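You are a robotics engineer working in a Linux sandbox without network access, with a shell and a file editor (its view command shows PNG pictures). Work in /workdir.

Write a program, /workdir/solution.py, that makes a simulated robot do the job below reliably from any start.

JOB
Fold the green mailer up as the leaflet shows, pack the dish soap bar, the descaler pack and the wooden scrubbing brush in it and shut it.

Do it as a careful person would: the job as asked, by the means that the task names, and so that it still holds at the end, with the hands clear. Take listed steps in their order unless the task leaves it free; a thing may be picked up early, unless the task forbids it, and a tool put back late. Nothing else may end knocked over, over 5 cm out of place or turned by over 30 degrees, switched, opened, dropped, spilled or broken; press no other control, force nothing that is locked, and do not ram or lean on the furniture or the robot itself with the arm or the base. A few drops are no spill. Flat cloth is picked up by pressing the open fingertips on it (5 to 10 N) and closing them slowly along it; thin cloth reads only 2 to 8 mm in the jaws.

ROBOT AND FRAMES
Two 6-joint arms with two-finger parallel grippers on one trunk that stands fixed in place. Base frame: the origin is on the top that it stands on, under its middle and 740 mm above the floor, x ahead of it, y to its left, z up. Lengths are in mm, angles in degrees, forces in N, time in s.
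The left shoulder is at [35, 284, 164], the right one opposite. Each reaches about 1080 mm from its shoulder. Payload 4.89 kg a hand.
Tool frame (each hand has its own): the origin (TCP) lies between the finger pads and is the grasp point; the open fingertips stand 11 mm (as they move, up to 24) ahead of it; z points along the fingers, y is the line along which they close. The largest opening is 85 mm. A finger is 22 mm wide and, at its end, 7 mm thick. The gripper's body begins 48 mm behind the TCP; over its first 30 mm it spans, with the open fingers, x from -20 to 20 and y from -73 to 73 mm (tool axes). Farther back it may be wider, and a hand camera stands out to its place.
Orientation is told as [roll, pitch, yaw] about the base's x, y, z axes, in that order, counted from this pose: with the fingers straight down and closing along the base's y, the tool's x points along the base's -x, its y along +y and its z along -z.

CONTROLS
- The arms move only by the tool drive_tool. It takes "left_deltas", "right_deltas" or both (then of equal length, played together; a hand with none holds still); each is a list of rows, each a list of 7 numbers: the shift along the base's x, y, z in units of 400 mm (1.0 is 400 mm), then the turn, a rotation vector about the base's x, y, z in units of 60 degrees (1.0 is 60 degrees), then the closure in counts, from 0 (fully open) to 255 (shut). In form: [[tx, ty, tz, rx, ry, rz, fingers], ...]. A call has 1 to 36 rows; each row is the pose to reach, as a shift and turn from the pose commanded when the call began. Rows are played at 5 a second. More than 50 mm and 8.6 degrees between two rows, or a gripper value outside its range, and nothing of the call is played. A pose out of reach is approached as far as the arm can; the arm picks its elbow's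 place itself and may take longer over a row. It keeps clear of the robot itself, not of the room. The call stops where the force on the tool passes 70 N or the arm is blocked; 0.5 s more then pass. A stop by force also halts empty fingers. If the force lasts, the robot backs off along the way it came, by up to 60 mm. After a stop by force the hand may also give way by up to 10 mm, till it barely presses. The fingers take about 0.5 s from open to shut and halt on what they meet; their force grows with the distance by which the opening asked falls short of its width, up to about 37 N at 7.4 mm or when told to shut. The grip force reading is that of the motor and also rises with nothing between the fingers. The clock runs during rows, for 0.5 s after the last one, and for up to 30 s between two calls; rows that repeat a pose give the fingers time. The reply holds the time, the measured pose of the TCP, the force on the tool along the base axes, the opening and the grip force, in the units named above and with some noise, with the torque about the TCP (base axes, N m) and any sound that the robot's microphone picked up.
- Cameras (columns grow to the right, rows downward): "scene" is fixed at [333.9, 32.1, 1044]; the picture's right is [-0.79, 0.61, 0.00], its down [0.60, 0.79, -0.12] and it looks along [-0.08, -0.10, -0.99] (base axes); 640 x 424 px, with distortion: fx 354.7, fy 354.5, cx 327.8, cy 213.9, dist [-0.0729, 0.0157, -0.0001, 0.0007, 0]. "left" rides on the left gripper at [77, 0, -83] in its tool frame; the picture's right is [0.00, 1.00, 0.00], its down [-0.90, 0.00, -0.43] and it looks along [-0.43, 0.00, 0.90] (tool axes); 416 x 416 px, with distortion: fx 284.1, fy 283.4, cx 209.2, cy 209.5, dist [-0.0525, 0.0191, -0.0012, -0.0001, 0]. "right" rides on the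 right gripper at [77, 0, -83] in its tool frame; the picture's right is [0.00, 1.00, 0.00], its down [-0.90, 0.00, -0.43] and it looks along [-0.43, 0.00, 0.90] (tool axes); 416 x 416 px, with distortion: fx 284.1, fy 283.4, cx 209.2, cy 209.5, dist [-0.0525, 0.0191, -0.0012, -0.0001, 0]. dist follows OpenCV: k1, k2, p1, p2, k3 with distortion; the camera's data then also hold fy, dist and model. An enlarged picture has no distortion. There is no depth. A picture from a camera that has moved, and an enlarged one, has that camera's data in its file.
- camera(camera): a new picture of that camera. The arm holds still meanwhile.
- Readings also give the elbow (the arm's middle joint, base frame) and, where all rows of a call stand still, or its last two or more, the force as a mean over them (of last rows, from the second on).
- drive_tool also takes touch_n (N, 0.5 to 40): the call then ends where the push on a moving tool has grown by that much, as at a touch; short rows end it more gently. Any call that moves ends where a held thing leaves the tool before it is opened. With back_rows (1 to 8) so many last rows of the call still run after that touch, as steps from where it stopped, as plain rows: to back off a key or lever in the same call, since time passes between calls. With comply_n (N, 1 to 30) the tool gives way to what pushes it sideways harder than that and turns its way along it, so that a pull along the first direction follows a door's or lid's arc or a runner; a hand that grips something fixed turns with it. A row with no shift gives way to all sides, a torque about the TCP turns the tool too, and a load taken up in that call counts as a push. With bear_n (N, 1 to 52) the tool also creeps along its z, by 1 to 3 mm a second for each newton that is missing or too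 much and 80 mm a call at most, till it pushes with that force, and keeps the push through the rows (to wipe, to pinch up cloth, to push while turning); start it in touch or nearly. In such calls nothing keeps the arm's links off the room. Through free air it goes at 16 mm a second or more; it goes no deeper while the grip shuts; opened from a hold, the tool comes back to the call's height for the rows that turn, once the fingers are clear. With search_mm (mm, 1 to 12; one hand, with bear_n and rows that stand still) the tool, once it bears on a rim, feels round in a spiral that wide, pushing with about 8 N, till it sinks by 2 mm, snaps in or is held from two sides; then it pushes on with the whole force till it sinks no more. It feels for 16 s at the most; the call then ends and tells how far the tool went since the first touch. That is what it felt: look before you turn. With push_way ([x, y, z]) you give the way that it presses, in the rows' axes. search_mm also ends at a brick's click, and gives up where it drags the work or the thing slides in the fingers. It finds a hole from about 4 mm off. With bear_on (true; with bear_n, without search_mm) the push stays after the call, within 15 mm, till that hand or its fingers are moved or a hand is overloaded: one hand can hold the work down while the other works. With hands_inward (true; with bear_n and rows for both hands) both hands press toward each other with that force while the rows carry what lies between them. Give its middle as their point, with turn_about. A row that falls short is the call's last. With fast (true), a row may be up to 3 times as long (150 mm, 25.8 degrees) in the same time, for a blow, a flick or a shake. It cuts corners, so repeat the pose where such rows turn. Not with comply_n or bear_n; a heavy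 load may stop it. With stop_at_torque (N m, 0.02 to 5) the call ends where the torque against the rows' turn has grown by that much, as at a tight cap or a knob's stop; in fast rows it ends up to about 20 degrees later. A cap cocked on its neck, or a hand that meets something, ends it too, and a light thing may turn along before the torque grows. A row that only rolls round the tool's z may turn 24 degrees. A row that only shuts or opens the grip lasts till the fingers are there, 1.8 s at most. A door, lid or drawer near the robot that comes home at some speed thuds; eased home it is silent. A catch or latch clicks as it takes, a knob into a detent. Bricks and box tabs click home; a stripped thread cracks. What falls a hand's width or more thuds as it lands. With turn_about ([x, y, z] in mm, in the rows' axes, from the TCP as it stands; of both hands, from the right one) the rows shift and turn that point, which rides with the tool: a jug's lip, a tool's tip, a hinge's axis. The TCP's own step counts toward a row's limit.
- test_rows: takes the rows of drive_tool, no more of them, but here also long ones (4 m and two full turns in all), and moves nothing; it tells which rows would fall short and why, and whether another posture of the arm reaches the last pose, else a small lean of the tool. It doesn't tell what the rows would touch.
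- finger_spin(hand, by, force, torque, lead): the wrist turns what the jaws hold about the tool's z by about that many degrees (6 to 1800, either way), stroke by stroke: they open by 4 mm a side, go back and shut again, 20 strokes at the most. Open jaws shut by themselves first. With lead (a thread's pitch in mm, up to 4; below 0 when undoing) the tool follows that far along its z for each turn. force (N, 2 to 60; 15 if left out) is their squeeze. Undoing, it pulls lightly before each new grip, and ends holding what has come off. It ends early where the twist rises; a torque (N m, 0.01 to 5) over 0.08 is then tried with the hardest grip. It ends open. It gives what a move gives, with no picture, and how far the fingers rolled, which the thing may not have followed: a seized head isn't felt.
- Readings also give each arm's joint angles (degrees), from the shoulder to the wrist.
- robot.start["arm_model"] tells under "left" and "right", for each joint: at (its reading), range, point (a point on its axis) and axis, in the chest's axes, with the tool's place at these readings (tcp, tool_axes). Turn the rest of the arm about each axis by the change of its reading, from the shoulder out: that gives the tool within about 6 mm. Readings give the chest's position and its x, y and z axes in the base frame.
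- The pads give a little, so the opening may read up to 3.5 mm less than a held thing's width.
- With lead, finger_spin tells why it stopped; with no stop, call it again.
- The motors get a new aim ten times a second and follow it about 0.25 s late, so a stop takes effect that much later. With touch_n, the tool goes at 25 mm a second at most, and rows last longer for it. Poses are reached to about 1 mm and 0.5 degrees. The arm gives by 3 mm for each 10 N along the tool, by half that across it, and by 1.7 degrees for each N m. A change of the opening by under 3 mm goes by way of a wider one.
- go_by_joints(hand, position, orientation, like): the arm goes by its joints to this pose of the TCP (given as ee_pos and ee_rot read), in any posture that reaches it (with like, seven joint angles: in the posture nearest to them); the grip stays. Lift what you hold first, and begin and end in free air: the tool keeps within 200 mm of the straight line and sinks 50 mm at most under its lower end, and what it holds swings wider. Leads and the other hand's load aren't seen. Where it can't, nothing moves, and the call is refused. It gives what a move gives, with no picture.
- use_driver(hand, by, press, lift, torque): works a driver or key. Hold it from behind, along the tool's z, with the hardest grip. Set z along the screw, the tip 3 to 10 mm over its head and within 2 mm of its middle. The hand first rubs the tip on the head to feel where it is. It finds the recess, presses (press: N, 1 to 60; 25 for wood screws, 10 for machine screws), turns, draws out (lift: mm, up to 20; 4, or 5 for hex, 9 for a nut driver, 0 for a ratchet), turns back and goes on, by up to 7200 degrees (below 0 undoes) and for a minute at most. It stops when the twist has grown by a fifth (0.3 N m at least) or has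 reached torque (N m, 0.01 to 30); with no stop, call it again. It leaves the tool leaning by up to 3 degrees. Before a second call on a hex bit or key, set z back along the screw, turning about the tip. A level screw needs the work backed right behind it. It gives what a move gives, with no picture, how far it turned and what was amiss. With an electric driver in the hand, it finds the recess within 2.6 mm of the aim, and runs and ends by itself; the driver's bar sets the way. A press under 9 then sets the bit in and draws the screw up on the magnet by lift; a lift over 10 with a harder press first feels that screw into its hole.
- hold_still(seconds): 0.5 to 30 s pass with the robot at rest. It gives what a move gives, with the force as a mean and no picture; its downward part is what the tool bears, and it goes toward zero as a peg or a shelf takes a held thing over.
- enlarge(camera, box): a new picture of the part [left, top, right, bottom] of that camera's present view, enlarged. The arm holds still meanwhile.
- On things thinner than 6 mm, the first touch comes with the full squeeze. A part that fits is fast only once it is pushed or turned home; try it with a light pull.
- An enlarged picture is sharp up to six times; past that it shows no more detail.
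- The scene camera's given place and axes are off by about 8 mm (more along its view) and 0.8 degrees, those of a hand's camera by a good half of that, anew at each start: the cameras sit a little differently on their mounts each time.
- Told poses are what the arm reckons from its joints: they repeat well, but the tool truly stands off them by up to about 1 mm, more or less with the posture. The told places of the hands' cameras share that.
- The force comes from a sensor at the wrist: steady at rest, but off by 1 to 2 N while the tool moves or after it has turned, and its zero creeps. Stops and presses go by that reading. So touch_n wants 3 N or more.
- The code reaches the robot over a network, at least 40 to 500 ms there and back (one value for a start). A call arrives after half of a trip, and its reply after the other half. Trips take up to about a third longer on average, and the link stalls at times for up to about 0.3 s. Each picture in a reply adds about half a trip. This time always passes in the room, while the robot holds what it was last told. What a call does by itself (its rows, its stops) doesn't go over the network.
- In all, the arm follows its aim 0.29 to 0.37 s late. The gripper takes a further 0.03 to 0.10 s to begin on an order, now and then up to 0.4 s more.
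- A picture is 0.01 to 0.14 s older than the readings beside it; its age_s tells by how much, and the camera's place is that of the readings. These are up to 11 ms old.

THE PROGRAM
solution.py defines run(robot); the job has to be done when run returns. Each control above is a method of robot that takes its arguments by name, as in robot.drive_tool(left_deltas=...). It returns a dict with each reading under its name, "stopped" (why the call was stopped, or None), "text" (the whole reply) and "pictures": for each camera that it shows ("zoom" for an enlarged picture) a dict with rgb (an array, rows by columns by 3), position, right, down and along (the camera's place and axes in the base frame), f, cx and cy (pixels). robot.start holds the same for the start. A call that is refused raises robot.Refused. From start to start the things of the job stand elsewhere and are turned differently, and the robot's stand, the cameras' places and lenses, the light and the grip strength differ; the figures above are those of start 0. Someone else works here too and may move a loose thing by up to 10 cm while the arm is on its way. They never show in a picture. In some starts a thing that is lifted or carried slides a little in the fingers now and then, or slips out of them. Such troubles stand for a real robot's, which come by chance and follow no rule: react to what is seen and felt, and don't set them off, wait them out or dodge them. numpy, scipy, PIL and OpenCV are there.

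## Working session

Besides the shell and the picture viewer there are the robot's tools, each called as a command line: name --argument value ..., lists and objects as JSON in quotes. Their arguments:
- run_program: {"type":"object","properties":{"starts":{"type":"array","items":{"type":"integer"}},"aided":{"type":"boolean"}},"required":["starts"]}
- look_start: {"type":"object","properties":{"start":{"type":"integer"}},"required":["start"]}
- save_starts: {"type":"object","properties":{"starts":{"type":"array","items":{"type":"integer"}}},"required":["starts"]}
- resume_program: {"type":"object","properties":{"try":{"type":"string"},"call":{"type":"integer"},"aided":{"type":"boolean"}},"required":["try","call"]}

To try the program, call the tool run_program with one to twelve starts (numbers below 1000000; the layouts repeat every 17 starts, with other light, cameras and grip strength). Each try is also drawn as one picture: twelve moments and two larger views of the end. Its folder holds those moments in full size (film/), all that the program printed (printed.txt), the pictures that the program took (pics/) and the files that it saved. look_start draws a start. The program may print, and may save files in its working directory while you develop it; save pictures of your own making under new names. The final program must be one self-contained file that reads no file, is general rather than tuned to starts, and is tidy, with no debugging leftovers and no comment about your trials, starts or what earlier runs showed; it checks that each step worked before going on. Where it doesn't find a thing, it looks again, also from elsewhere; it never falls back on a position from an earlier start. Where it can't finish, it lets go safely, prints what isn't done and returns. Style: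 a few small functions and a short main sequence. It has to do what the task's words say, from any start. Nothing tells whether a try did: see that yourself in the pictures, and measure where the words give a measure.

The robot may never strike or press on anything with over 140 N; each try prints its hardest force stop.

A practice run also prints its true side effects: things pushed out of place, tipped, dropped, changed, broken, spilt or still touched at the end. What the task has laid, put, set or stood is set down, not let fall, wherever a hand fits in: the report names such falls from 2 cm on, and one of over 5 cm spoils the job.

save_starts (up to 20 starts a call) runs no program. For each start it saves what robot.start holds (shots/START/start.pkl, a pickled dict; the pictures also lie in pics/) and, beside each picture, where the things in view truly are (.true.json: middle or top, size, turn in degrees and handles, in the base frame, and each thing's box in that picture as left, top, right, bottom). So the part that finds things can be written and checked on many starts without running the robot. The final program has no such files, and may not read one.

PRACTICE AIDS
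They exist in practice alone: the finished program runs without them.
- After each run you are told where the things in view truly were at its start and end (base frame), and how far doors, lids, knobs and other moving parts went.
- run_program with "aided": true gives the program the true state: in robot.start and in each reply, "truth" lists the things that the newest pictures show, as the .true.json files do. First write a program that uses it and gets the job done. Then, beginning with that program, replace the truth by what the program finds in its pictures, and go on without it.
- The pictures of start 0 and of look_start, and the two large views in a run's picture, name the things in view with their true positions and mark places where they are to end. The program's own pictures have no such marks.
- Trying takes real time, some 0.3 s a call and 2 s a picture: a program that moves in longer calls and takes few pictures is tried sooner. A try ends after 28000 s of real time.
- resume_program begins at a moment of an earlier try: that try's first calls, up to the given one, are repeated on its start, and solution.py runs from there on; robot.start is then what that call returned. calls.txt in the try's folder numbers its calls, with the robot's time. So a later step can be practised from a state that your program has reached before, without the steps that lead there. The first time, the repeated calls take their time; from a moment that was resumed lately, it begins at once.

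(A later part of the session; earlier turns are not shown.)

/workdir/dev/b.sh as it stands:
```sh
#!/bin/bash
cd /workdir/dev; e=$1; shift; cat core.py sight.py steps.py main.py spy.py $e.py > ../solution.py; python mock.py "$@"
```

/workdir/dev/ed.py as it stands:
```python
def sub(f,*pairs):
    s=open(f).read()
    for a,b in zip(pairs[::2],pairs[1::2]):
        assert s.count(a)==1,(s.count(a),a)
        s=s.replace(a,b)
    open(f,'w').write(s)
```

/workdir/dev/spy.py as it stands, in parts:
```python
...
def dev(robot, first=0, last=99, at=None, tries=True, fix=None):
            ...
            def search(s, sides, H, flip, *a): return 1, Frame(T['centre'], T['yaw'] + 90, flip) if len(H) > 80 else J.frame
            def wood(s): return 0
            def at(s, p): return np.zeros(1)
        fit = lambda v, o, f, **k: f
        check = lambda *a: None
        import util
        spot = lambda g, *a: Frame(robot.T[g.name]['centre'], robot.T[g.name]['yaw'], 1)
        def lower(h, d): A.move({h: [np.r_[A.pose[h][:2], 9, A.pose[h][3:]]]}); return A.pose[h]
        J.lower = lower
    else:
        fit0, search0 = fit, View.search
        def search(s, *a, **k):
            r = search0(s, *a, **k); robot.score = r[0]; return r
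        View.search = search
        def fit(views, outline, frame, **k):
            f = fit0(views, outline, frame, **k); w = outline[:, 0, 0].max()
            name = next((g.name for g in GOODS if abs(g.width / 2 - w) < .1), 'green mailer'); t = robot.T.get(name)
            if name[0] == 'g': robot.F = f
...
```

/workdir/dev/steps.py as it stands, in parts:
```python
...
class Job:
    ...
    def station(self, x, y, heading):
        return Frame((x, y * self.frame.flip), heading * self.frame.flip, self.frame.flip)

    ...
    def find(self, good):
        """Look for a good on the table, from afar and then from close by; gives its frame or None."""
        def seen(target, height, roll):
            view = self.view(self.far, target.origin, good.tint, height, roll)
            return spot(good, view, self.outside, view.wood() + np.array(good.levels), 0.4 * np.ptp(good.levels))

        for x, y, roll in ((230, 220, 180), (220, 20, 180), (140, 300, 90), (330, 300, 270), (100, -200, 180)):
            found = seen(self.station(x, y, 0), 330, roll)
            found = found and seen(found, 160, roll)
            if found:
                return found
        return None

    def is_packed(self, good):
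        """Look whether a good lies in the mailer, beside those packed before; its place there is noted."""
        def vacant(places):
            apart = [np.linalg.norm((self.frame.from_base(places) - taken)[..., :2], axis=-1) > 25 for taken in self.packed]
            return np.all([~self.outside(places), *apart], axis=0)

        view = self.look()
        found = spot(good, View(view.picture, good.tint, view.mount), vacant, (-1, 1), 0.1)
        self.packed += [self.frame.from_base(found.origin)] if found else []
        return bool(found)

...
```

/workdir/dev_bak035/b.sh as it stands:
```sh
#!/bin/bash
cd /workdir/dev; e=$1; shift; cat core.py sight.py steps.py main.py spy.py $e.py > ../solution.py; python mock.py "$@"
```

```bash
cat /tmp/bash_jobs.1000/fe70c936caad/stdout | tail -60; cat /tmp/bash_jobs.1000/fe70c936caad/stderr | tail; cat /tmp/a.txt
```

```text
1 11 pack 2 look  [0.29] [-37   1]
1 15 bar 0 find OK [0.098, 0.042] None
1 7 pack 2 look  [0.011, 0.018] False
1 7 pack 5 look  [0.012, 0.023] False
1 7 pack 8 look  [0.012, 0.019] False
2 5115 bar 0 find OK [0.104, 0.041] None
3 10 bar 2 look  [0.043, 0.039] False
3 10 pack 2 look  [0.154] [-36 -29]
3 10 pack 3 find  [0.053, 0.065] None
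3 10 pack 4 find  [0.036, 0.043] None
3 10 pack 5 find  [0.062, 0.061] None
3 10 pack 6 find  [0.042, 0.037] None
3 10 pack 7 find OK [0.049, 0.037] None
3 10 pack 8 find  [0.029, 0.035] None
3 10 pack 9 look  [0.157] [-36 -29]
3 11 bar 2 look  [0.033, 0.053] False
3 11 pack 2 look  [0.031, 0.064] False
3 11 pack 5 look  [0.283] [-32   0]
3 20979 brush 2 look  [0.149] [17 -3]
4 10 bar 2 look  [0.043, 0.045] False
4 10 bar 5 look  [0.046, 0.042] False
4 10 pack 2 look  [0.284] [-26   2]
4 10 pack 3 find  [0.05, 0.068] None
4 10 pack 4 find OK [0.033, 0.042] None
4 10 pack 5 find OK [0.033, 0.038] None
4 11 bar 2 look  [0.04, 0.059] False
4 11 pack 2 look  [0.026, 0.039] False
4 2229 brush 2 look  [0.101] [55 37]
5 1702 bar 0 find OK [0.102, 0.041] None
5 1702 brush 2 look  [0.082, 0.078] False
5 1702 brush 3 find  [0.024, 0.052] [ 231 -123]
5 1702 brush 4 find  [0.004, 0.005] None
5 1702 brush 5 look  [0.101] [56 27]
5 1702 brush 6 find  [0.025, 0.055] [ 231 -123]
5 1702 brush 7 find  [0.004, 0.006] None
5 1702 brush 8 find  [0.03, 0.069] [ 237 -132]
5 1702 brush 9 find  [0.006, 0.009] None
5 1702 brush 10 look  [0.088, 0.089] False
5 1702 brush 11 find  [0.025, 0.052] [ 231 -126]
5 1702 brush 12 find  [0.003, 0.007] None
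5 1702 brush 13 find  [0.028, 0.071] [ 237 -132]
5 1702 brush 14 find  [0.008, 0.015] None
5 3415 bar 0 find OK [0.106, 0.043] None
5 5114 pack 2 look  [0.021, 0.027] False
('descaler pack', 'absent') 156 [0.    0.062 0.095]
('descaler pack', 'box') 44 [0.168 0.267 0.346]
('descaler pack', 'out') 110 [0.175 0.26  0.297]
('dish soap bar', 'absent') 156 [0.008 0.021 0.05 ]
('dish soap bar', 'box') 48 [0.184 0.339 0.495]
('dish soap bar', 'out') 102 [0.132 0.2   0.278]
('wooden scrubbing brush', 'box') 45 [0.182 0.441 0.606]
('wooden scrubbing brush', 'out') 96 [0.067 0.088 0.098]
not done: pack the dish soap bar the dish soap bar was not gripped
0 t=579 {'hold_down:530<ears:659': (3, 'left mast'), 'ears:660': (8, 'left mast')}
   roll_in:702<side_wall:725 r:wrist/TF5
not done: pack the dish soap bar the dish soap bar was not gripped
2 t=565 {'hold_down:530<ears:659': (3, 'right mast'), 'ears:660': (8, 'right mast')}
   roll_in:702<side_wall:725 l:wrist/TF5
not done: pack the dish soap bar the dish soap bar was not gripped
0 t=579 {'hold_down:530<ears:659': (3, 'left mast'), 'ears:660': (8, 'left mast')}
   roll_in:702<side_wall:725 r:wrist/TF5
not done: pack the dish soap bar the dish soap bar was not gripped
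2 t=565 {'hold_down:530<ears:659': (3, 'right mast'), 'ears:660': (8, 'right mast')}
   roll_in:702<side_wall:725 l:wrist/TF5
```

```bash
cd /workdir/dev; cat ed.py; python - <<'E'
from ed import sub
sub('steps.py','''        def seen(target, height, roll):
''','''        def seen(target, height, roll, share):
''','''0.4 * np.ptp(good.levels))''','''share * np.ptp(good.levels))''',
'''seen(self.station(x, y, 0), 330, roll)''','''seen(self.station(x, y, 0), 330, roll, 0.3)''',
'''seen(found, 160, roll)''','''seen(found, 160, roll, 0.4)''',
'''vacant, (-1, 1), 0.1)''','''vacant, (-1, 1), 0.125)''')
sub('spy.py','''        J.lower = lower
''','''        J.lower = lower; J.holds = lambda *a: True
''')
E
./b.sh f1 0 2 4 11
```

```text
def sub(f,*pairs):
    s=open(f).read()
    for a,b in zip(pairs[::2],pairs[1::2]):
        assert s.count(a)==1,(s.count(a),a)
        s=s.replace(a,b)
    open(f,'w').write(s)
0 t=670 {'hold_down:530<ears:659': (3, 'left mast'), 'ears:660': (8, 'left mast')}
   hold_down:530<ears:659 r:wrist/TF-14
   ears:660 l:sbox/RLW1 r:sbox/LLW1
   ears:663 r:wrist/TF3
   fly:451<hold_down:528<ears:659 r:root/L4
   fly:451<hold_side:679<side_wall:720 l:sbox/RLW1 l:sbox/L0
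   hold_side:680<side_wall:720 l:sbox/RLW0 l:sbox/L1
   raise_side:688<side_wall:724 r:wrist/TF-7
   raise_side:690<side_wall:724 r:wrist/TF-10
   roll_in:702<side_wall:725 r:wrist/TF5
   side_wall:727 r:wrist/TF-3
   fly:451<hold_side:676<side_wall:720 r:wrist/TF1
   hold_side:677<side_wall:720 r:wrist/TF-10
   fly:451<hold_front:739<wing:749 r:link/LLW3
   fly:451<hold_front:739<crease_tuck:855 r:link/LLW3
2 t=680 {'hold_down:530<ears:659': (3, 'right mast'), 'ears:660': (8, 'right mast')}
   hold_down:530<ears:659 l:wrist/TF-14
   ears:660 r:sbox/RLW1 l:sbox/LLW1
   ears:663 l:wrist/TF3
   fly:451<hold_down:528<ears:659 l:root/L4
   fly:451<hold_side:679<side_wall:720 r:sbox/RLW1 r:sbox/L0
   hold_side:680<side_wall:720 r:sbox/RLW0 r:sbox/L1
   raise_side:688<side_wall:724 l:wrist/TF-7
   raise_side:690<side_wall:724 l:wrist/TF-10
   roll_in:702<side_wall:725 l:wrist/TF5
   side_wall:727 l:wrist/TF-3
   fly:451<hold_side:676<side_wall:720 l:wrist/TF1
   hold_side:677<side_wall:720 l:wrist/TF-10
   fly:451<hold_front:739<wing:749 l:link/LLW3
   lower:1019<put:826<pack:843 r:pad/floor2
   put:831<pack:843 r:pad/floor2
   put:835<pack:843 r:pad/floor3
   fly:451<hold_front:739<crease_tuck:855 l:link/LLW3
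4 t=698 {'hold_down:530<ears:659': (3, 'left mast'), 'ears:660': (8, 'left mast')}
   hold_down:530<ears:659 r:wrist/TF-14
   ears:660 l:sbox/RLW1 r:sbox/LLW1
   ears:663 r:wrist/TF3
   fly:451<hold_down:528<ears:659 r:root/L4
   fly:451<hold_side:679<side_wall:720 l:sbox/RLW1 l:sbox/L0
   hold_side:680<side_wall:720 l:sbox/RLW0 l:sbox/L1
   raise_side:688<side_wall:724 r:wrist/TF-7
   raise_side:690<side_wall:724 r:wrist/TF-10
   roll_in:702<side_wall:725 r:wrist/TF5
   side_wall:727 r:wrist/TF-3
   fly:451<hold_side:676<side_wall:720 r:wrist/TF1
   hold_side:677<side_wall:720 r:wrist/TF-10
   fly:451<hold_front:739<wing:749 r:link/LLW3
   lower:1019<put:826<pack:843 l:pad/floor2
   put:831<pack:843 l:pad/floor2
   put:835<pack:843 l:pad/floor3
   fly:451<hold_front:739<crease_tuck:855 r:link/LLW3
11 t=671 {'hold_down:530<ears:659': (3, 'left mast'), 'ears:660': (8, 'left mast')}
   hold_down:530<ears:659 r:wrist/TF-14
   ears:660 l:sbox/RLW1 r:sbox/LLW1
   ears:663 r:wrist/TF3
   fly:451<hold_down:528<ears:659 r:root/L4
   fly:451<hold_side:679<side_wall:720 l:sbox/RLW1 l:sbox/L0
   hold_side:680<side_wall:720 l:sbox/RLW0 l:sbox/L1
   raise_side:688<side_wall:724 r:wrist/TF-7
   raise_side:690<side_wall:724 r:wrist/TF-10
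   roll_in:702<side_wall:725 r:wrist/TF5
   side_wall:727 r:wrist/TF-3
   fly:451<hold_side:676<side_wall:720 r:wrist/TF1
   hold_side:677<side_wall:720 r:wrist/TF-10
   fly:451<hold_front:739<wing:749 r:link/LLW3
   fly:451<hold_front:739<crease_tuck:855 r:link/LLW3
```

run_program --starts '[1702,13612,2229,5114,30001,30003,30006,30008,30011,30012]' --aided true

```text
start 1702: the program ran to its end; ended at 792 s after 257 calls; force stops 0; side effects: none; picture: runs/042_start1702/film.png
truly, at the start (base frame, mm): green mailer middle [18.0, 212.0, 2.0], turned -70.0 degrees; dish soap bar middle [136.0, -255.0, 18.0], turned -64.0 degrees; green mailer inside top [22.0, 213.0, 3.0], turned -70.0 degrees; descaler pack middle [269.0, -199.0, 18.0], turned -69.0 degrees; wooden scrubbing brush middle [202.0, -227.0, 19.0], turned -70.0 degrees; mailer leaflet middle [511.0, 52.0, 133.0], turned -107.0 degrees; green mailer tuck flap middle [267.0, 302.0, 2.0], turned to -0.0 degrees (shut 90.0, open 0.0); green mailer right lid wing middle [225.0, 169.0, 2.0], turned to 0.0 degrees (shut 90.0, open 0.0); bread board middle [202.0, -227.0, 5.0], turned -67.0 degrees; green mailer lid middle [187.0, 273.0, 2.0], turned to -0.0 degrees (shut 90.0, open 0.0)
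truly, at the end (base frame, mm): green mailer right wall top middle [229.0, 190.0, 64.0], turned to 92.9 degrees (shut 90.0, open 0.0); mailer leaflet middle [511.0, 52.0, 133.0], turned -107.0 degrees; green mailer right outer wall middle [229.0, 193.0, 33.0], turned to 89.6 degrees (shut 90.0, open 0.0); green mailer right inner wall middle [229.0, 186.0, 33.0], turned to 86.4 degrees (shut 90.0, open 0.0); green mailer left wall top middle [233.0, 0.0, 64.0], turned to 92.6 degrees (shut 90.0, open 0.0); bread board middle [202.0, -227.0, 5.0], turned -67.0 degrees; green mailer front wall middle [290.0, 96.0, 33.0], turned to 89.1 degrees (shut 90.0, open 0.0); green mailer left outer wall middle [233.0, -4.0, 33.0], turned to 89.6 degrees (shut 90.0, open 0.0); green mailer lid middle [231.0, 95.0, 62.0], turned to 91.1 degrees (shut 90.0, open 0.0); green mailer back wall middle [173.0, 93.0, 33.0], turned to 91.2 degrees (shut 90.0, open 0.0)
truly, parts that move: green mailer tuck flap turns from 90 (shut) to 0 (open) degrees: -0 at the start, -28.8 to 116.5 on the way, 88.5 at the end; green mailer right lid wing turns from 90 (shut) to 0 (open) degrees: 0 at the start, 0 to 98.1 on the way, 89 at the end; green mailer lid turns from 90 (shut) to 0 (open) degrees: -0 at the start, -8.3 to 91.1 on the way, 91.1 at the end; green mailer back wall turns from 90 (shut) to 0 (open) degrees: -0 at the start, -0.1 to 139.3 on the way, 91.2 at the end; green mailer right back ear turns from 90 (shut) to 0 (open) degrees: 0 at the start, -1.2 to 162.4 on the way, 89.5 at the end; green mailer right outer wall turns from 90 (shut) to 0 (open) degrees: -0 at the start, -0 to 90.5 on the way, 89.6 at the end; green mailer right wall top turns from 90 (shut) to 0 (open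) degrees: 0 at the start, 0 to 99.1 on the way, 92.9 at the end; green mailer left lid wing turns from 90 (shut) to 0 (open) degrees: 0 at the start, 0 to 96 on the way, 89 at the end

start 13612: the program ran to its end; ended at 705 s after 257 calls; force stops 0; side effects: none; picture: runs/042_start13612/film.png
truly, at the start (base frame, mm): green mailer middle [218.0, -169.0, 2.0], turned 56.0 degrees; dish soap bar middle [268.0, 202.0, 18.0], turned 59.0 degrees; green mailer inside top [215.0, -166.0, 3.0], turned 56.0 degrees; descaler pack middle [149.0, 283.0, 18.0], turned 54.0 degrees; wooden scrubbing brush middle [209.0, 243.0, 19.0], turned 53.0 degrees; green mailer right front ear middle [360.0, -117.0, 2.0], turned to -0.0 degrees (shut 90.0, open 0.0); green mailer right inner wall middle [329.0, -3.0, 2.0], turned to 0.0 degrees (shut 90.0, open 0.0); green mailer right wall top middle [310.0, -31.0, 2.0], turned to -0.0 degrees (shut 90.0, open 0.0); green mailer right outer wall middle [290.0, -60.0, 2.0], turned to -0.0 degrees (shut 90.0, open 0.0); green mailer front wall middle [293.0, -219.0, 2.0], turned to 0.0 degrees (shut 90.0, open 0.0)
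truly, at the end (base frame, mm): green mailer left wall top middle [229.0, -189.0, 65.0], turned to 88.5 degrees (shut 90.0, open 0.0); green mailer left outer wall middle [229.0, -192.0, 33.0], turned to 89.6 degrees (shut 90.0, open 0.0); green mailer left lid wing middle [228.0, -181.0, 39.0], turned to 89.1 degrees (shut 90.0, open 0.0); green mailer left inner wall middle [229.0, -185.0, 34.0], turned to 90.8 degrees (shut 90.0, open 0.0); green mailer right wall top middle [234.0, 2.0, 65.0], turned to 89.2 degrees (shut 90.0, open 0.0); bread board middle [209.0, 243.0, 5.0], turned 56.0 degrees; green mailer front wall middle [291.0, -95.0, 33.0], turned to 89.1 degrees (shut 90.0, open 0.0); green mailer tuck flap middle [288.0, -95.0, 32.0], turned to 88.5 degrees (shut 90.0, open 0.0); green mailer right outer wall middle [234.0, 5.0, 33.0], turned to 89.6 degrees (shut 90.0, open 0.0); green mailer lid middle [231.0, -94.0, 62.0], turned to 91.1 degrees (shut 90.0, open 0.0); green mailer right lid wing middle [233.0, -6.0, 39.0], turned to 89.1 degrees (shut 90.0, open 0.0); green mailer right inner wall middle [234.0, -2.0, 34.0], turned to 90.2 degrees (shut 90.0, open 0.0); green mailer back wall middle [173.0, -92.0, 33.0], turned to 91.2 degrees (shut 90.0, open 0.0)
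truly, parts that move: green mailer right front ear turns from 90 (shut) to 0 (open) degrees: -0 at the start, -22.1 to 160.8 on the way, 89.5 at the end; green mailer right inner wall turns from 90 (shut) to 0 (open) degrees: 0 at the start, 0 to 107.8 on the way, 90.2 at the end; green mailer right wall top turns from 90 (shut) to 0 (open) degrees: -0 at the start, -0 to 91.8 on the way, 89.2 at the end; green mailer right outer wall turns from 90 (shut) to 0 (open) degrees: -0 at the start, -0.2 to 91.7 on the way, 89.6 at the end; green mailer front wall turns from 90 (shut) to 0 (open) degrees: 0 at the start, 0 to 144.4 on the way, 89.1 at the end; green mailer left front ear turns from 90 (shut) to 0 (open) degrees: -0 at the start, -22.1 to 160.8 on the way, 89.5 at the end; green mailer back wall turns from 90 (shut) to 0 (open) degrees: -0 at the start, -0.1 to 138.9 on the way, 91.2 at the end; green mailer lid turns from 90 (shut) to 0 (open) degrees: -0 at the start, -7.6 to 91.1 on the way, 91.1 at the end

start 2229: the program ran to its end; ended at 718 s after 258 calls; force stops 0; side effects: none; picture: runs/042_start2229/film.png
truly, at the start (base frame, mm): green mailer middle [18.0, 212.0, 2.0], turned -70.0 degrees; dish soap bar middle [136.0, -255.0, 18.0], turned -64.0 degrees; green mailer inside top [22.0, 213.0, 3.0], turned -70.0 degrees; descaler pack middle [269.0, -199.0, 18.0], turned -69.0 degrees; wooden scrubbing brush middle [202.0, -227.0, 19.0], turned -70.0 degrees; mailer leaflet middle [511.0, 52.0, 133.0], turned -107.0 degrees; green mailer tuck flap middle [267.0, 302.0, 2.0], turned to -0.0 degrees (shut 90.0, open 0.0); green mailer lid middle [187.0, 273.0, 2.0], turned to -0.0 degrees (shut 90.0, open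 0.0)
truly, at the end (base frame, mm): mailer leaflet middle [511.0, 52.0, 133.0], turned -107.0 degrees; green mailer right outer wall middle [227.0, 194.0, 33.0], turned to 89.6 degrees (shut 90.0, open 0.0); bread board middle [202.0, -227.0, 5.0], turned -67.0 degrees; green mailer front wall middle [289.0, 97.0, 33.0], turned to 89.1 degrees (shut 90.0, open 0.0); green mailer lid middle [230.0, 95.0, 62.0], turned to 91.0 degrees (shut 90.0, open 0.0); green mailer left outer wall middle [233.0, -3.0, 33.0], turned to 89.6 degrees (shut 90.0, open 0.0); green mailer back wall middle [172.0, 94.0, 33.0], turned to 91.2 degrees (shut 90.0, open 0.0)
truly, parts that move: green mailer tuck flap turns from 90 (shut) to 0 (open) degrees: -0 at the start, -28.1 to 113.5 on the way, 88.6 at the end; green mailer lid turns from 90 (shut) to 0 (open) degrees: -0 at the start, -8.4 to 91 on the way, 91 at the end; green mailer back wall turns from 90 (shut) to 0 (open) degrees: -0 at the start, -0.1 to 139.2 on the way, 91.2 at the end; green mailer right back ear turns from 90 (shut) to 0 (open) degrees: 0 at the start, -1.1 to 162.3 on the way, 89.5 at the end; green mailer left lid wing turns from 90 (shut) to 0 (open) degrees: 0 at the start, 0 to 94.8 on the way, 89 at the end; green mailer left back ear turns from 90 (shut) to 0 (open) degrees: 0 at the start, -6.8 to 159.1 on the way, 89.5 at the end; green mailer right outer wall turns from 90 (shut) to 0 (open) degrees: -0 at the start, -0 to 90.6 on the way, 89.6 at the end; green mailer left outer wall turns from 90 (shut) to 0 (open) degrees: -0 at the start, -0.2 to 90.4 on the way, 89.6 at the end

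start 5114: the program ran to its end; ended at 780 s after 299 calls; force stops 0; side effects: none; picture: runs/042_start5114/film.png
truly, at the start (base frame, mm): green mailer middle [279.0, -209.0, 2.0], turned 55.0 degrees; dish soap bar middle [224.0, 119.0, 18.0], turned -76.0 degrees; green mailer inside top [276.0, -207.0, 3.0], turned 55.0 degrees; descaler pack middle [366.0, 145.0, 18.0], turned -81.0 degrees; wooden scrubbing brush middle [295.0, 132.0, 19.0], turned -82.0 degrees; green mailer right front ear middle [422.0, -162.0, 2.0], turned to -0.0 degrees (shut 90.0, open 0.0); green mailer front wall middle [353.0, -261.0, 2.0], turned to 0.0 degrees (shut 90.0, open 0.0); bread board middle [295.0, 132.0, 5.0], turned -79.0 degrees; green mailer right inner wall middle [394.0, -46.0, 2.0], turned to 0.0 degrees (shut 90.0, open 0.0); green mailer right wall top middle [374.0, -74.0, 2.0], turned to 0.0 degrees (shut 90.0, open 0.0); green mailer left front ear middle [282.0, -359.0, 2.0], turned to -0.0 degrees (shut 90.0, open 0.0); green mailer right outer wall middle [354.0, -103.0, 2.0], turned to -0.0 degrees (shut 90.0, open 0.0)
truly, at the end (base frame, mm): bread board middle [292.0, 136.0, 5.0], turned -82.0 degrees; green mailer left wall top middle [229.0, -192.0, 64.0], turned to 91.6 degrees (shut 90.0, open 0.0); green mailer left outer wall middle [229.0, -195.0, 33.0], turned to 89.6 degrees (shut 90.0, open 0.0); green mailer left lid wing middle [229.0, -184.0, 39.0], turned to 88.9 degrees (shut 90.0, open 0.0); green mailer left inner wall middle [229.0, -188.0, 33.0], turned to 87.9 degrees (shut 90.0, open 0.0); green mailer right wall top middle [233.0, -1.0, 64.0], turned to 92.1 degrees (shut 90.0, open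 0.0); green mailer front wall middle [291.0, -98.0, 33.0], turned to 88.3 degrees (shut 90.0, open 0.0); green mailer tuck flap middle [288.0, -98.0, 32.0], turned to 88.7 degrees (shut 90.0, open 0.0); green mailer lid middle [231.0, -96.0, 62.0], turned to 90.9 degrees (shut 90.0, open 0.0); green mailer right outer wall middle [233.0, 2.0, 33.0], turned to 89.6 degrees (shut 90.0, open 0.0); green mailer right lid wing middle [233.0, -9.0, 39.0], turned to 89.0 degrees (shut 90.0, open 0.0); green mailer right inner wall middle [233.0, -5.0, 33.0], turned to 87.2 degrees (shut 90.0, open 0.0); green mailer back wall middle [173.0, -95.0, 33.0], turned to 91.2 degrees (shut 90.0, open 0.0)
truly, parts that move: green mailer right front ear turns from 90 (shut) to 0 (open) degrees: -0 at the start, -17.8 to 160.9 on the way, 89.5 at the end; green mailer front wall turns from 90 (shut) to 0 (open) degrees: 0 at the start, 0 to 142.8 on the way, 88.3 at the end; green mailer right inner wall turns from 90 (shut) to 0 (open) degrees: 0 at the start, -0.2 to 104.7 on the way, 87.2 at the end; green mailer right wall top turns from 90 (shut) to 0 (open) degrees: 0 at the start, 0 to 94.7 on the way, 92.1 at the end; green mailer left front ear turns from 90 (shut) to 0 (open) degrees: -0 at the start, -17.8 to 163.7 on the way, 89.5 at the end; green mailer right outer wall turns from 90 (shut) to 0 (open) degrees: -0 at the start, -0.2 to 90.5 on the way, 89.6 at the end; green mailer left outer wall turns from 90 (shut) to 0 (open) degrees: -0 at the start, -0 to 90.7 on the way, 89.6 at the end; green mailer back wall turns from 90 (shut) to 0 (open) degrees: -0 at the start, -0.1 to 138.8 on the way, 91.2 at the end
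Trying again: the descaler pack slipped out.
Trying again: the descaler pack slipped out.
Trying again: the descaler pack was not gripped.

start 30001: the program ran to its end; ended at 761 s after 274 calls; force stops 0; side effects: none; picture: runs/042_start30001/film.png
truly, at the start (base frame, mm): green mailer middle [231.0, -191.0, 2.0], turned 62.0 degrees; dish soap bar middle [154.0, 226.0, 18.0], turned -62.0 degrees; green mailer inside top [228.0, -189.0, 3.0], turned 62.0 degrees; descaler pack middle [284.0, 288.0, 18.0], turned -67.0 degrees; wooden scrubbing brush middle [219.0, 257.0, 19.0], turned -68.0 degrees; green mailer right front ear middle [367.0, -125.0, 2.0], turned to -0.0 degrees (shut 90.0, open 0.0); green mailer right inner wall middle [324.0, -15.0, 2.0], turned to 0.0 degrees (shut 90.0, open 0.0); green mailer right wall top middle [308.0, -45.0, 2.0], turned to 0.0 degrees (shut 90.0, open 0.0); green mailer right outer wall middle [292.0, -76.0, 2.0], turned to -0.0 degrees (shut 90.0, open 0.0); green mailer front wall middle [311.0, -233.0, 2.0], turned to 0.0 degrees (shut 90.0, open 0.0); green mailer right back ear middle [209.0, -42.0, 2.0], turned to 0.0 degrees (shut 90.0, open 0.0); bread board middle [219.0, 257.0, 5.0], turned -65.0 degrees
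truly, at the end (base frame, mm): green mailer left wall top middle [229.0, -192.0, 64.0], turned to 92.3 degrees (shut 90.0, open 0.0); green mailer left outer wall middle [229.0, -195.0, 33.0], turned to 89.6 degrees (shut 90.0, open 0.0); green mailer left lid wing middle [229.0, -184.0, 39.0], turned to 89.0 degrees (shut 90.0, open 0.0); green mailer left inner wall middle [229.0, -188.0, 33.0], turned to 87.1 degrees (shut 90.0, open 0.0); bread board middle [219.0, 257.0, 5.0], turned -65.0 degrees; green mailer right wall top middle [235.0, -2.0, 64.0], turned to 92.8 degrees (shut 90.0, open 0.0); green mailer front wall middle [291.0, -99.0, 33.0], turned to 89.1 degrees (shut 90.0, open 0.0); green mailer tuck flap middle [288.0, -98.0, 32.0], turned to 88.7 degrees (shut 90.0, open 0.0); green mailer lid middle [232.0, -97.0, 62.0], turned to 90.9 degrees (shut 90.0, open 0.0); green mailer right outer wall middle [235.0, 2.0, 33.0], turned to 89.6 degrees (shut 90.0, open 0.0); green mailer right lid wing middle [234.0, -9.0, 39.0], turned to 89.0 degrees (shut 90.0, open 0.0); green mailer right inner wall middle [235.0, -5.0, 33.0], turned to 86.5 degrees (shut 90.0, open 0.0); green mailer back wall middle [174.0, -95.0, 33.0], turned to 91.2 degrees (shut 90.0, open 0.0)
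truly, parts that move: green mailer right front ear turns from 90 (shut) to 0 (open) degrees: -0 at the start, -20.4 to 159.4 on the way, 89.5 at the end; green mailer right inner wall turns from 90 (shut) to 0 (open) degrees: 0 at the start, 0 to 106.1 on the way, 86.5 at the end; green mailer right wall top turns from 90 (shut) to 0 (open) degrees: 0 at the start, 0 to 94.9 on the way, 92.8 at the end; green mailer right outer wall turns from 90 (shut) to 0 (open) degrees: -0 at the start, -0.2 to 90.6 on the way, 89.6 at the end; green mailer front wall turns from 90 (shut) to 0 (open) degrees: 0 at the start, 0 to 143.8 on the way, 89.1 at the end; green mailer right back ear turns from 90 (shut) to 0 (open) degrees: 0 at the start, -6.8 to 158.5 on the way, 89.5 at the end; green mailer left front ear turns from 90 (shut) to 0 (open) degrees: -0 at the start, -20.4 to 163.3 on the way, 89.5 at the end; green mailer back wall turns from 90 (shut) to 0 (open) degrees: -0 at the start, -0.1 to 139.2 on the way, 91.2 at the end
Trying again: the wooden scrubbing brush slipped out.

start 30003: the program ran to its end; ended at 778 s after 257 calls; force stops 0; side effects: none; picture: runs/042_start30003/film.png
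truly, at the start (base frame, mm): green mailer middle [146.0, 243.0, 2.0], turned -110.0 degrees; green mailer inside top [150.0, 242.0, 3.0], turned -110.0 degrees; descaler pack middle [197.0, -285.0, 18.0], turned -138.0 degrees; mailer leaflet middle [551.0, -4.0, 133.0], turned -87.0 degrees; green mailer tuck flap middle [395.0, 153.0, 2.0], turned to -0.0 degrees (shut 90.0, open 0.0); green mailer left lid wing middle [353.0, 285.0, 2.0], turned to 0.0 degrees (shut 90.0, open 0.0); green mailer lid middle [315.0, 182.0, 2.0], turned to -0.0 degrees (shut 90.0, open 0.0); green mailer left back ear middle [272.0, 327.0, 2.0], turned to 0.0 degrees (shut 90.0, open 0.0); green mailer right lid wing middle [278.0, 78.0, 2.0], turned to 0.0 degrees (shut 90.0, open 0.0); green mailer back wall middle [231.0, 212.0, 2.0], turned to -0.0 degrees (shut 90.0, open 0.0)
truly, at the end (base frame, mm): mailer leaflet middle [555.0, -5.0, 133.0], turned -88.0 degrees; green mailer right wall top middle [229.0, 191.0, 64.0], turned to 93.1 degrees (shut 90.0, open 0.0); green mailer right inner wall middle [229.0, 187.0, 33.0], turned to 86.2 degrees (shut 90.0, open 0.0); green mailer front wall middle [290.0, 96.0, 33.0], turned to 89.1 degrees (shut 90.0, open 0.0); green mailer tuck flap middle [287.0, 96.0, 32.0], turned to 88.5 degrees (shut 90.0, open 0.0); green mailer lid middle [230.0, 95.0, 62.0], turned to 91.1 degrees (shut 90.0, open 0.0); green mailer left outer wall middle [232.0, -3.0, 33.0], turned to 89.6 degrees (shut 90.0, open 0.0); green mailer left lid wing middle [231.0, 8.0, 39.0], turned to 89.0 degrees (shut 90.0, open 0.0); bread board middle [148.0, -233.0, 5.0], turned -136.0 degrees; green mailer back wall middle [172.0, 95.0, 33.0],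 turned to 91.2 degrees (shut 90.0, open 0.0)
truly, parts that move: green mailer tuck flap turns from 90 (shut) to 0 (open) degrees: -0 at the start, -28 to 116.1 on the way, 88.5 at the end; green mailer left lid wing turns from 90 (shut) to 0 (open) degrees: 0 at the start, 0 to 95.2 on the way, 89 at the end; green mailer lid turns from 90 (shut) to 0 (open) degrees: -0 at the start, -8.6 to 91.1 on the way, 91.1 at the end; green mailer left back ear turns from 90 (shut) to 0 (open) degrees: 0 at the start, -7.8 to 161.5 on the way, 89.5 at the end; green mailer right lid wing turns from 90 (shut) to 0 (open) degrees: 0 at the start, 0 to 98.4 on the way, 89 at the end; green mailer back wall turns from 90 (shut) to 0 (open) degrees: -0 at the start, -0.1 to 139.8 on the way, 91.2 at the end; green mailer left wall top turns from 90 (shut) to 0 (open) degrees: 0 at the start, 0 to 97.6 on the way, 92.5 at the end; green mailer left inner wall turns from 90 (shut) to 0 (open) degrees: 0 at the start, 0 to 99.7 on the way, 86.8 at the end

start 30006: the program ran to its end; ended at 715 s after 250 calls; force stops 0; side effects: none; picture: runs/042_start30006/film.png
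truly, at the start (base frame, mm): green mailer middle [309.0, -147.0, 2.0], turned 57.0 degrees; dish soap bar middle [213.0, 258.0, 18.0], turned -134.0 degrees; green mailer inside top [306.0, -145.0, 3.0], turned 57.0 degrees; descaler pack middle [312.0, 153.0, 18.0], turned -139.0 degrees; wooden scrubbing brush middle [263.0, 206.0, 19.0], turned -140.0 degrees; green mailer right front ear middle [449.0, -93.0, 2.0], turned to -0.0 degrees (shut 90.0, open 0.0); green mailer front wall middle [385.0, -196.0, 2.0], turned to 0.0 degrees (shut 90.0, open 0.0); green mailer right inner wall middle [416.0, 21.0, 2.0], turned to 0.0 degrees (shut 90.0, open 0.0); green mailer left front ear middle [319.0, -297.0, 2.0], turned to -0.0 degrees (shut 90.0, open 0.0); green mailer right outer wall middle [379.0, -37.0, 2.0], turned to -0.0 degrees (shut 90.0, open 0.0); green mailer right wall top middle [398.0, -8.0, 2.0], turned to 0.0 degrees (shut 90.0, open 0.0)
truly, at the end (base frame, mm): bread board middle [263.0, 206.0, 5.0], turned -137.0 degrees; green mailer left wall top middle [228.0, -188.0, 64.0], turned to 93.6 degrees (shut 90.0, open 0.0); green mailer left outer wall middle [228.0, -192.0, 33.0], turned to 89.6 degrees (shut 90.0, open 0.0); green mailer left lid wing middle [228.0, -181.0, 39.0], turned to 88.7 degrees (shut 90.0, open 0.0); green mailer left inner wall middle [229.0, -185.0, 33.0], turned to 86.1 degrees (shut 90.0, open 0.0); green mailer right wall top middle [233.0, 2.0, 64.0], turned to 92.3 degrees (shut 90.0, open 0.0); green mailer front wall middle [290.0, -95.0, 33.0], turned to 88.8 degrees (shut 90.0, open 0.0); green mailer tuck flap middle [287.0, -95.0, 32.0], turned to 88.5 degrees (shut 90.0, open 0.0); green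 mailer right outer wall middle [233.0, 5.0, 33.0], turned to 89.6 degrees (shut 90.0, open 0.0); green mailer lid middle [231.0, -93.0, 62.0], turned to 91.1 degrees (shut 90.0, open 0.0); green mailer right lid wing middle [233.0, -6.0, 39.0], turned to 89.0 degrees (shut 90.0, open 0.0); green mailer right inner wall middle [233.0, -2.0, 33.0], turned to 87.0 degrees (shut 90.0, open 0.0); green mailer back wall middle [173.0, -92.0, 33.0], turned to 91.2 degrees (shut 90.0, open 0.0)
truly, parts that move: green mailer right front ear turns from 90 (shut) to 0 (open) degrees: -0 at the start, -18.1 to 160.1 on the way, 89.5 at the end; green mailer front wall turns from 90 (shut) to 0 (open) degrees: 0 at the start, 0 to 142.9 on the way, 88.8 at the end; green mailer right inner wall turns from 90 (shut) to 0 (open) degrees: 0 at the start, 0 to 106.8 on the way, 87 at the end; green mailer left front ear turns from 90 (shut) to 0 (open) degrees: -0 at the start, -18.1 to 160.8 on the way, 89.5 at the end; green mailer right outer wall turns from 90 (shut) to 0 (open) degrees: -0 at the start, -0.2 to 90.5 on the way, 89.6 at the end; green mailer right wall top turns from 90 (shut) to 0 (open) degrees: 0 at the start, 0 to 94.5 on the way, 92.3 at the end; green mailer left outer wall turns from 90 (shut) to 0 (open) degrees: -0 at the start, -0 to 90.8 on the way, 89.6 at the end; green mailer left wall top turns from 90 (shut) to 0 (open) degrees: 0 at the start, 0 to 94.3 on the way, 93.6 at the end

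start 30008: the program ran to its end; ended at 717 s after 258 calls; force stops 0; side effects: none; picture: runs/042_start30008/film.png
truly, at the start (base frame, mm): green mailer middle [292.0, -204.0, 2.0], turned 115.0 degrees; dish soap bar middle [118.0, 185.0, 18.0], turned -49.0 degrees; green mailer inside top [288.0, -206.0, 3.0], turned 115.0 degrees; descaler pack middle [231.0, 274.0, 18.0], turned -54.0 degrees; wooden scrubbing brush middle [174.0, 230.0, 19.0], turned -55.0 degrees; green mailer left front ear middle [423.0, -278.0, 2.0], turned to -0.0 degrees (shut 90.0, open 0.0); green mailer front wall middle [374.0, -167.0, 2.0], turned to 0.0 degrees (shut 90.0, open 0.0); green mailer right front ear middle [323.0, -57.0, 2.0], turned to -0.0 degrees (shut 90.0, open 0.0); green mailer left outer wall middle [346.0, -323.0, 2.0], turned to -0.0 degrees (shut 90.0, open 0.0); green mailer left wall top middle [360.0, -354.0, 2.0], turned to 0.0 degrees (shut 90.0, open 0.0); green mailer left inner wall middle [375.0, -386.0, 2.0], turned to 0.0 degrees (shut 90.0, open 0.0); green mailer right outer wall middle [238.0, -86.0, 2.0], turned to -0.0 degrees (shut 90.0, open 0.0)
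truly, at the end (base frame, mm): green mailer left wall top middle [228.0, -189.0, 64.0], turned to 92.7 degrees (shut 90.0, open 0.0); green mailer left outer wall middle [228.0, -193.0, 33.0], turned to 89.6 degrees (shut 90.0, open 0.0); green mailer left lid wing middle [228.0, -182.0, 39.0], turned to 89.0 degrees (shut 90.0, open 0.0); green mailer left inner wall middle [228.0, -186.0, 33.0], turned to 86.6 degrees (shut 90.0, open 0.0); green mailer right wall top middle [233.0, 1.0, 64.0], turned to 92.3 degrees (shut 90.0, open 0.0); green mailer front wall middle [290.0, -96.0, 33.0], turned to 89.0 degrees (shut 90.0, open 0.0); green mailer tuck flap middle [287.0, -96.0, 32.0], turned to 88.5 degrees (shut 90.0, open 0.0); green mailer lid middle [230.0, -94.0, 62.0], turned to 91.1 degrees (shut 90.0, open 0.0); green mailer right outer wall middle [233.0, 4.0, 33.0], turned to 89.6 degrees (shut 90.0, open 0.0); green mailer right lid wing middle [232.0, -7.0, 39.0], turned to 89.0 degrees (shut 90.0, open 0.0); green mailer right inner wall middle [233.0, -3.0, 33.0], turned to 87.1 degrees (shut 90.0, open 0.0); bread board middle [174.0, 230.0, 5.0], turned -52.0 degrees; green mailer back wall middle [172.0, -93.0, 33.0], turned to 91.2 degrees (shut 90.0, open 0.0)
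truly, parts that move: green mailer left front ear turns from 90 (shut) to 0 (open) degrees: -0 at the start, -22.7 to 160.2 on the way, 89.5 at the end; green mailer front wall turns from 90 (shut) to 0 (open) degrees: 0 at the start, 0 to 144.6 on the way, 89 at the end; green mailer right front ear turns from 90 (shut) to 0 (open) degrees: -0 at the start, -22.7 to 159.6 on the way, 89.5 at the end; green mailer left outer wall turns from 90 (shut) to 0 (open) degrees: -0 at the start, -0 to 90.4 on the way, 89.6 at the end; green mailer left wall top turns from 90 (shut) to 0 (open) degrees: 0 at the start, 0 to 95.6 on the way, 92.7 at the end; green mailer left inner wall turns from 90 (shut) to 0 (open) degrees: 0 at the start, 0 to 104.4 on the way, 86.6 at the end; green mailer right outer wall turns from 90 (shut) to 0 (open) degrees: -0 at the start, -0.2 to 90.4 on the way, 89.6 at the end; green mailer left back ear turns from 90 (shut) to 0 (open) degrees: 0 at the start, -1.1 to 161.7 on the way, 89.5 at the end

start 30011: the program ran to its end; ended at 855 s after 302 calls; force stops 0; side effects: none; picture: runs/042_start30011/film.png
truly, at the start (base frame, mm): green mailer middle [179.0, -128.0, 2.0], turned 124.0 degrees; dish soap bar middle [348.0, 272.0, 18.0], turned 87.0 degrees; green mailer inside top [176.0, -130.0, 3.0], turned 124.0 degrees; descaler pack middle [205.0, 287.0, 18.0], turned 82.0 degrees; wooden scrubbing brush middle [277.0, 280.0, 19.0], turned 81.0 degrees; green mailer left front ear middle [321.0, -179.0, 2.0], turned to -0.0 degrees (shut 90.0, open 0.0); bread board middle [277.0, 280.0, 5.0], turned 84.0 degrees; green mailer front wall middle [254.0, -78.0, 2.0], turned to 0.0 degrees (shut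 90.0, open 0.0)
truly, at the end (base frame, mm): green mailer left wall top middle [229.0, -189.0, 64.0], turned to 91.4 degrees (shut 90.0, open 0.0); bread board middle [277.0, 280.0, 5.0], turned 84.0 degrees; green mailer left outer wall middle [229.0, -193.0, 33.0], turned to 89.6 degrees (shut 90.0, open 0.0); green mailer left lid wing middle [229.0, -181.0, 39.0], turned to 89.0 degrees (shut 90.0, open 0.0); green mailer left inner wall middle [229.0, -185.0, 33.0], turned to 87.9 degrees (shut 90.0, open 0.0); green mailer right wall top middle [237.0, 1.0, 65.0], turned to 90.6 degrees (shut 90.0, open 0.0); green mailer front wall middle [292.0, -97.0, 33.0], turned to 89.1 degrees (shut 90.0, open 0.0); green mailer tuck flap middle [289.0, -97.0, 32.0], turned to 88.5 degrees (shut 90.0, open 0.0); green mailer right outer wall middle [237.0, 4.0, 33.0], turned to 89.6 degrees (shut 90.0, open 0.0); green mailer lid middle [233.0, -94.0, 62.0], turned to 91.1 degrees (shut 90.0, open 0.0); green mailer right lid wing middle [236.0, -7.0, 39.0], turned to 89.0 degrees (shut 90.0, open 0.0); green mailer right inner wall middle [237.0, -3.0, 33.0], turned to 88.8 degrees (shut 90.0, open 0.0); green mailer back wall middle [175.0, -92.0, 33.0], turned to 91.2 degrees (shut 90.0, open 0.0)
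truly, parts that move: green mailer left front ear turns from 90 (shut) to 0 (open) degrees: -0 at the start, -22.3 to 160.9 on the way, 89.5 at the end; green mailer front wall turns from 90 (shut) to 0 (open) degrees: 0 at the start, 0 to 144.4 on the way, 89.1 at the end; green mailer left inner wall turns from 90 (shut) to 0 (open) degrees: 0 at the start, 0 to 109.9 on the way, 87.9 at the end; green mailer left wall top turns from 90 (shut) to 0 (open) degrees: 0 at the start, 0 to 97.9 on the way, 91.4 at the end; green mailer left outer wall turns from 90 (shut) to 0 (open) degrees: -0 at the start, -0 to 90.5 on the way, 89.6 at the end; green mailer right outer wall turns from 90 (shut) to 0 (open) degrees: -0 at the start, -0.2 to 90.8 on the way, 89.6 at the end; green mailer back wall turns from 90 (shut) to 0 (open) degrees: -0 at the start, -0.1 to 138.7 on the way, 91.2 at the end; green mailer right front ear turns from 90 (shut) to 0 (open) degrees: -0 at the start, -22.3 to 159.2 on the way, 89.5 at the end
Trying again: the side wall's tabs did not click home.
Trying again: the descaler pack slipped out.

start 30012: the program ran to its end; ended at 754 s after 255 calls; force stops 0; side effects: none; picture: runs/042_start30012/film.png
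truly, at the start (base frame, mm): green mailer middle [278.0, -245.0, 2.0], turned 114.0 degrees; dish soap bar middle [312.0, 215.0, 18.0], turned 50.0 degrees; green mailer inside top [275.0, -246.0, 3.0], turned 114.0 degrees; descaler pack middle [207.0, 314.0, 18.0], turned 45.0 degrees; wooden scrubbing brush middle [260.0, 264.0, 19.0], turned 44.0 degrees; green mailer front wall middle [361.0, -208.0, 2.0], turned to 0.0 degrees (shut 90.0, open 0.0); green mailer left front ear middle [409.0, -319.0, 2.0], turned to -0.0 degrees (shut 90.0, open 0.0); green mailer right front ear middle [310.0, -98.0, 2.0], turned to -0.0 degrees (shut 90.0, open 0.0); green mailer left outer wall middle [331.0, -364.0, 2.0], turned to -0.0 degrees (shut 90.0, open 0.0); green mailer left wall top middle [345.0, -395.0, 2.0], turned to 0.0 degrees (shut 90.0, open 0.0); green mailer left inner wall middle [359.0, -427.0, 2.0], turned to 0.0 degrees (shut 90.0, open 0.0); green mailer right outer wall middle [225.0, -126.0, 2.0], turned to -0.0 degrees (shut 90.0, open 0.0)
truly, at the end (base frame, mm): green mailer left wall top middle [228.0, -188.0, 64.0], turned to 93.7 degrees (shut 90.0, open 0.0); bread board middle [260.0, 264.0, 5.0], turned 47.0 degrees; green mailer left outer wall middle [228.0, -192.0, 33.0], turned to 89.6 degrees (shut 90.0, open 0.0); green mailer left lid wing middle [228.0, -180.0, 39.0], turned to 89.0 degrees (shut 90.0, open 0.0); green mailer left inner wall middle [228.0, -184.0, 33.0], turned to 85.7 degrees (shut 90.0, open 0.0); green mailer right wall top middle [233.0, 2.0, 64.0], turned to 92.5 degrees (shut 90.0, open 0.0); green mailer front wall middle [290.0, -95.0, 33.0], turned to 88.9 degrees (shut 90.0, open 0.0); green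 mailer tuck flap middle [287.0, -95.0, 32.0], turned to 88.5 degrees (shut 90.0, open 0.0); green mailer right outer wall middle [234.0, 5.0, 33.0], turned to 89.6 degrees (shut 90.0, open 0.0); green mailer lid middle [230.0, -93.0, 62.0], turned to 91.1 degrees (shut 90.0, open 0.0); green mailer right lid wing middle [233.0, -6.0, 39.0], turned to 89.0 degrees (shut 90.0, open 0.0); green mailer right inner wall middle [233.0, -2.0, 33.0], turned to 86.9 degrees (shut 90.0, open 0.0); green mailer back wall middle [172.0, -91.0, 33.0], turned to 91.2 degrees (shut 90.0, open 0.0)
truly, parts that move: green mailer front wall turns from 90 (shut) to 0 (open) degrees: 0 at the start, 0 to 142.5 on the way, 88.9 at the end; green mailer left front ear turns from 90 (shut) to 0 (open) degrees: -0 at the start, -17 to 162.1 on the way, 89.5 at the end; green mailer right front ear turns from 90 (shut) to 0 (open) degrees: -0 at the start, -17 to 160.8 on the way, 89.5 at the end; green mailer left outer wall turns from 90 (shut) to 0 (open) degrees: -0 at the start, -0 to 90.4 on the way, 89.6 at the end; green mailer left wall top turns from 90 (shut) to 0 (open) degrees: 0 at the start, 0 to 98.7 on the way, 93.7 at the end; green mailer left inner wall turns from 90 (shut) to 0 (open) degrees: 0 at the start, 0 to 99.4 on the way, 85.7 at the end; green mailer right outer wall turns from 90 (shut) to 0 (open) degrees: -0 at the start, -0.2 to 90.4 on the way, 89.6 at the end; green mailer left back ear turns from 90 (shut) to 0 (open) degrees: 0 at the start, -1.1 to 158.8 on the way, 89.5 at the end
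```

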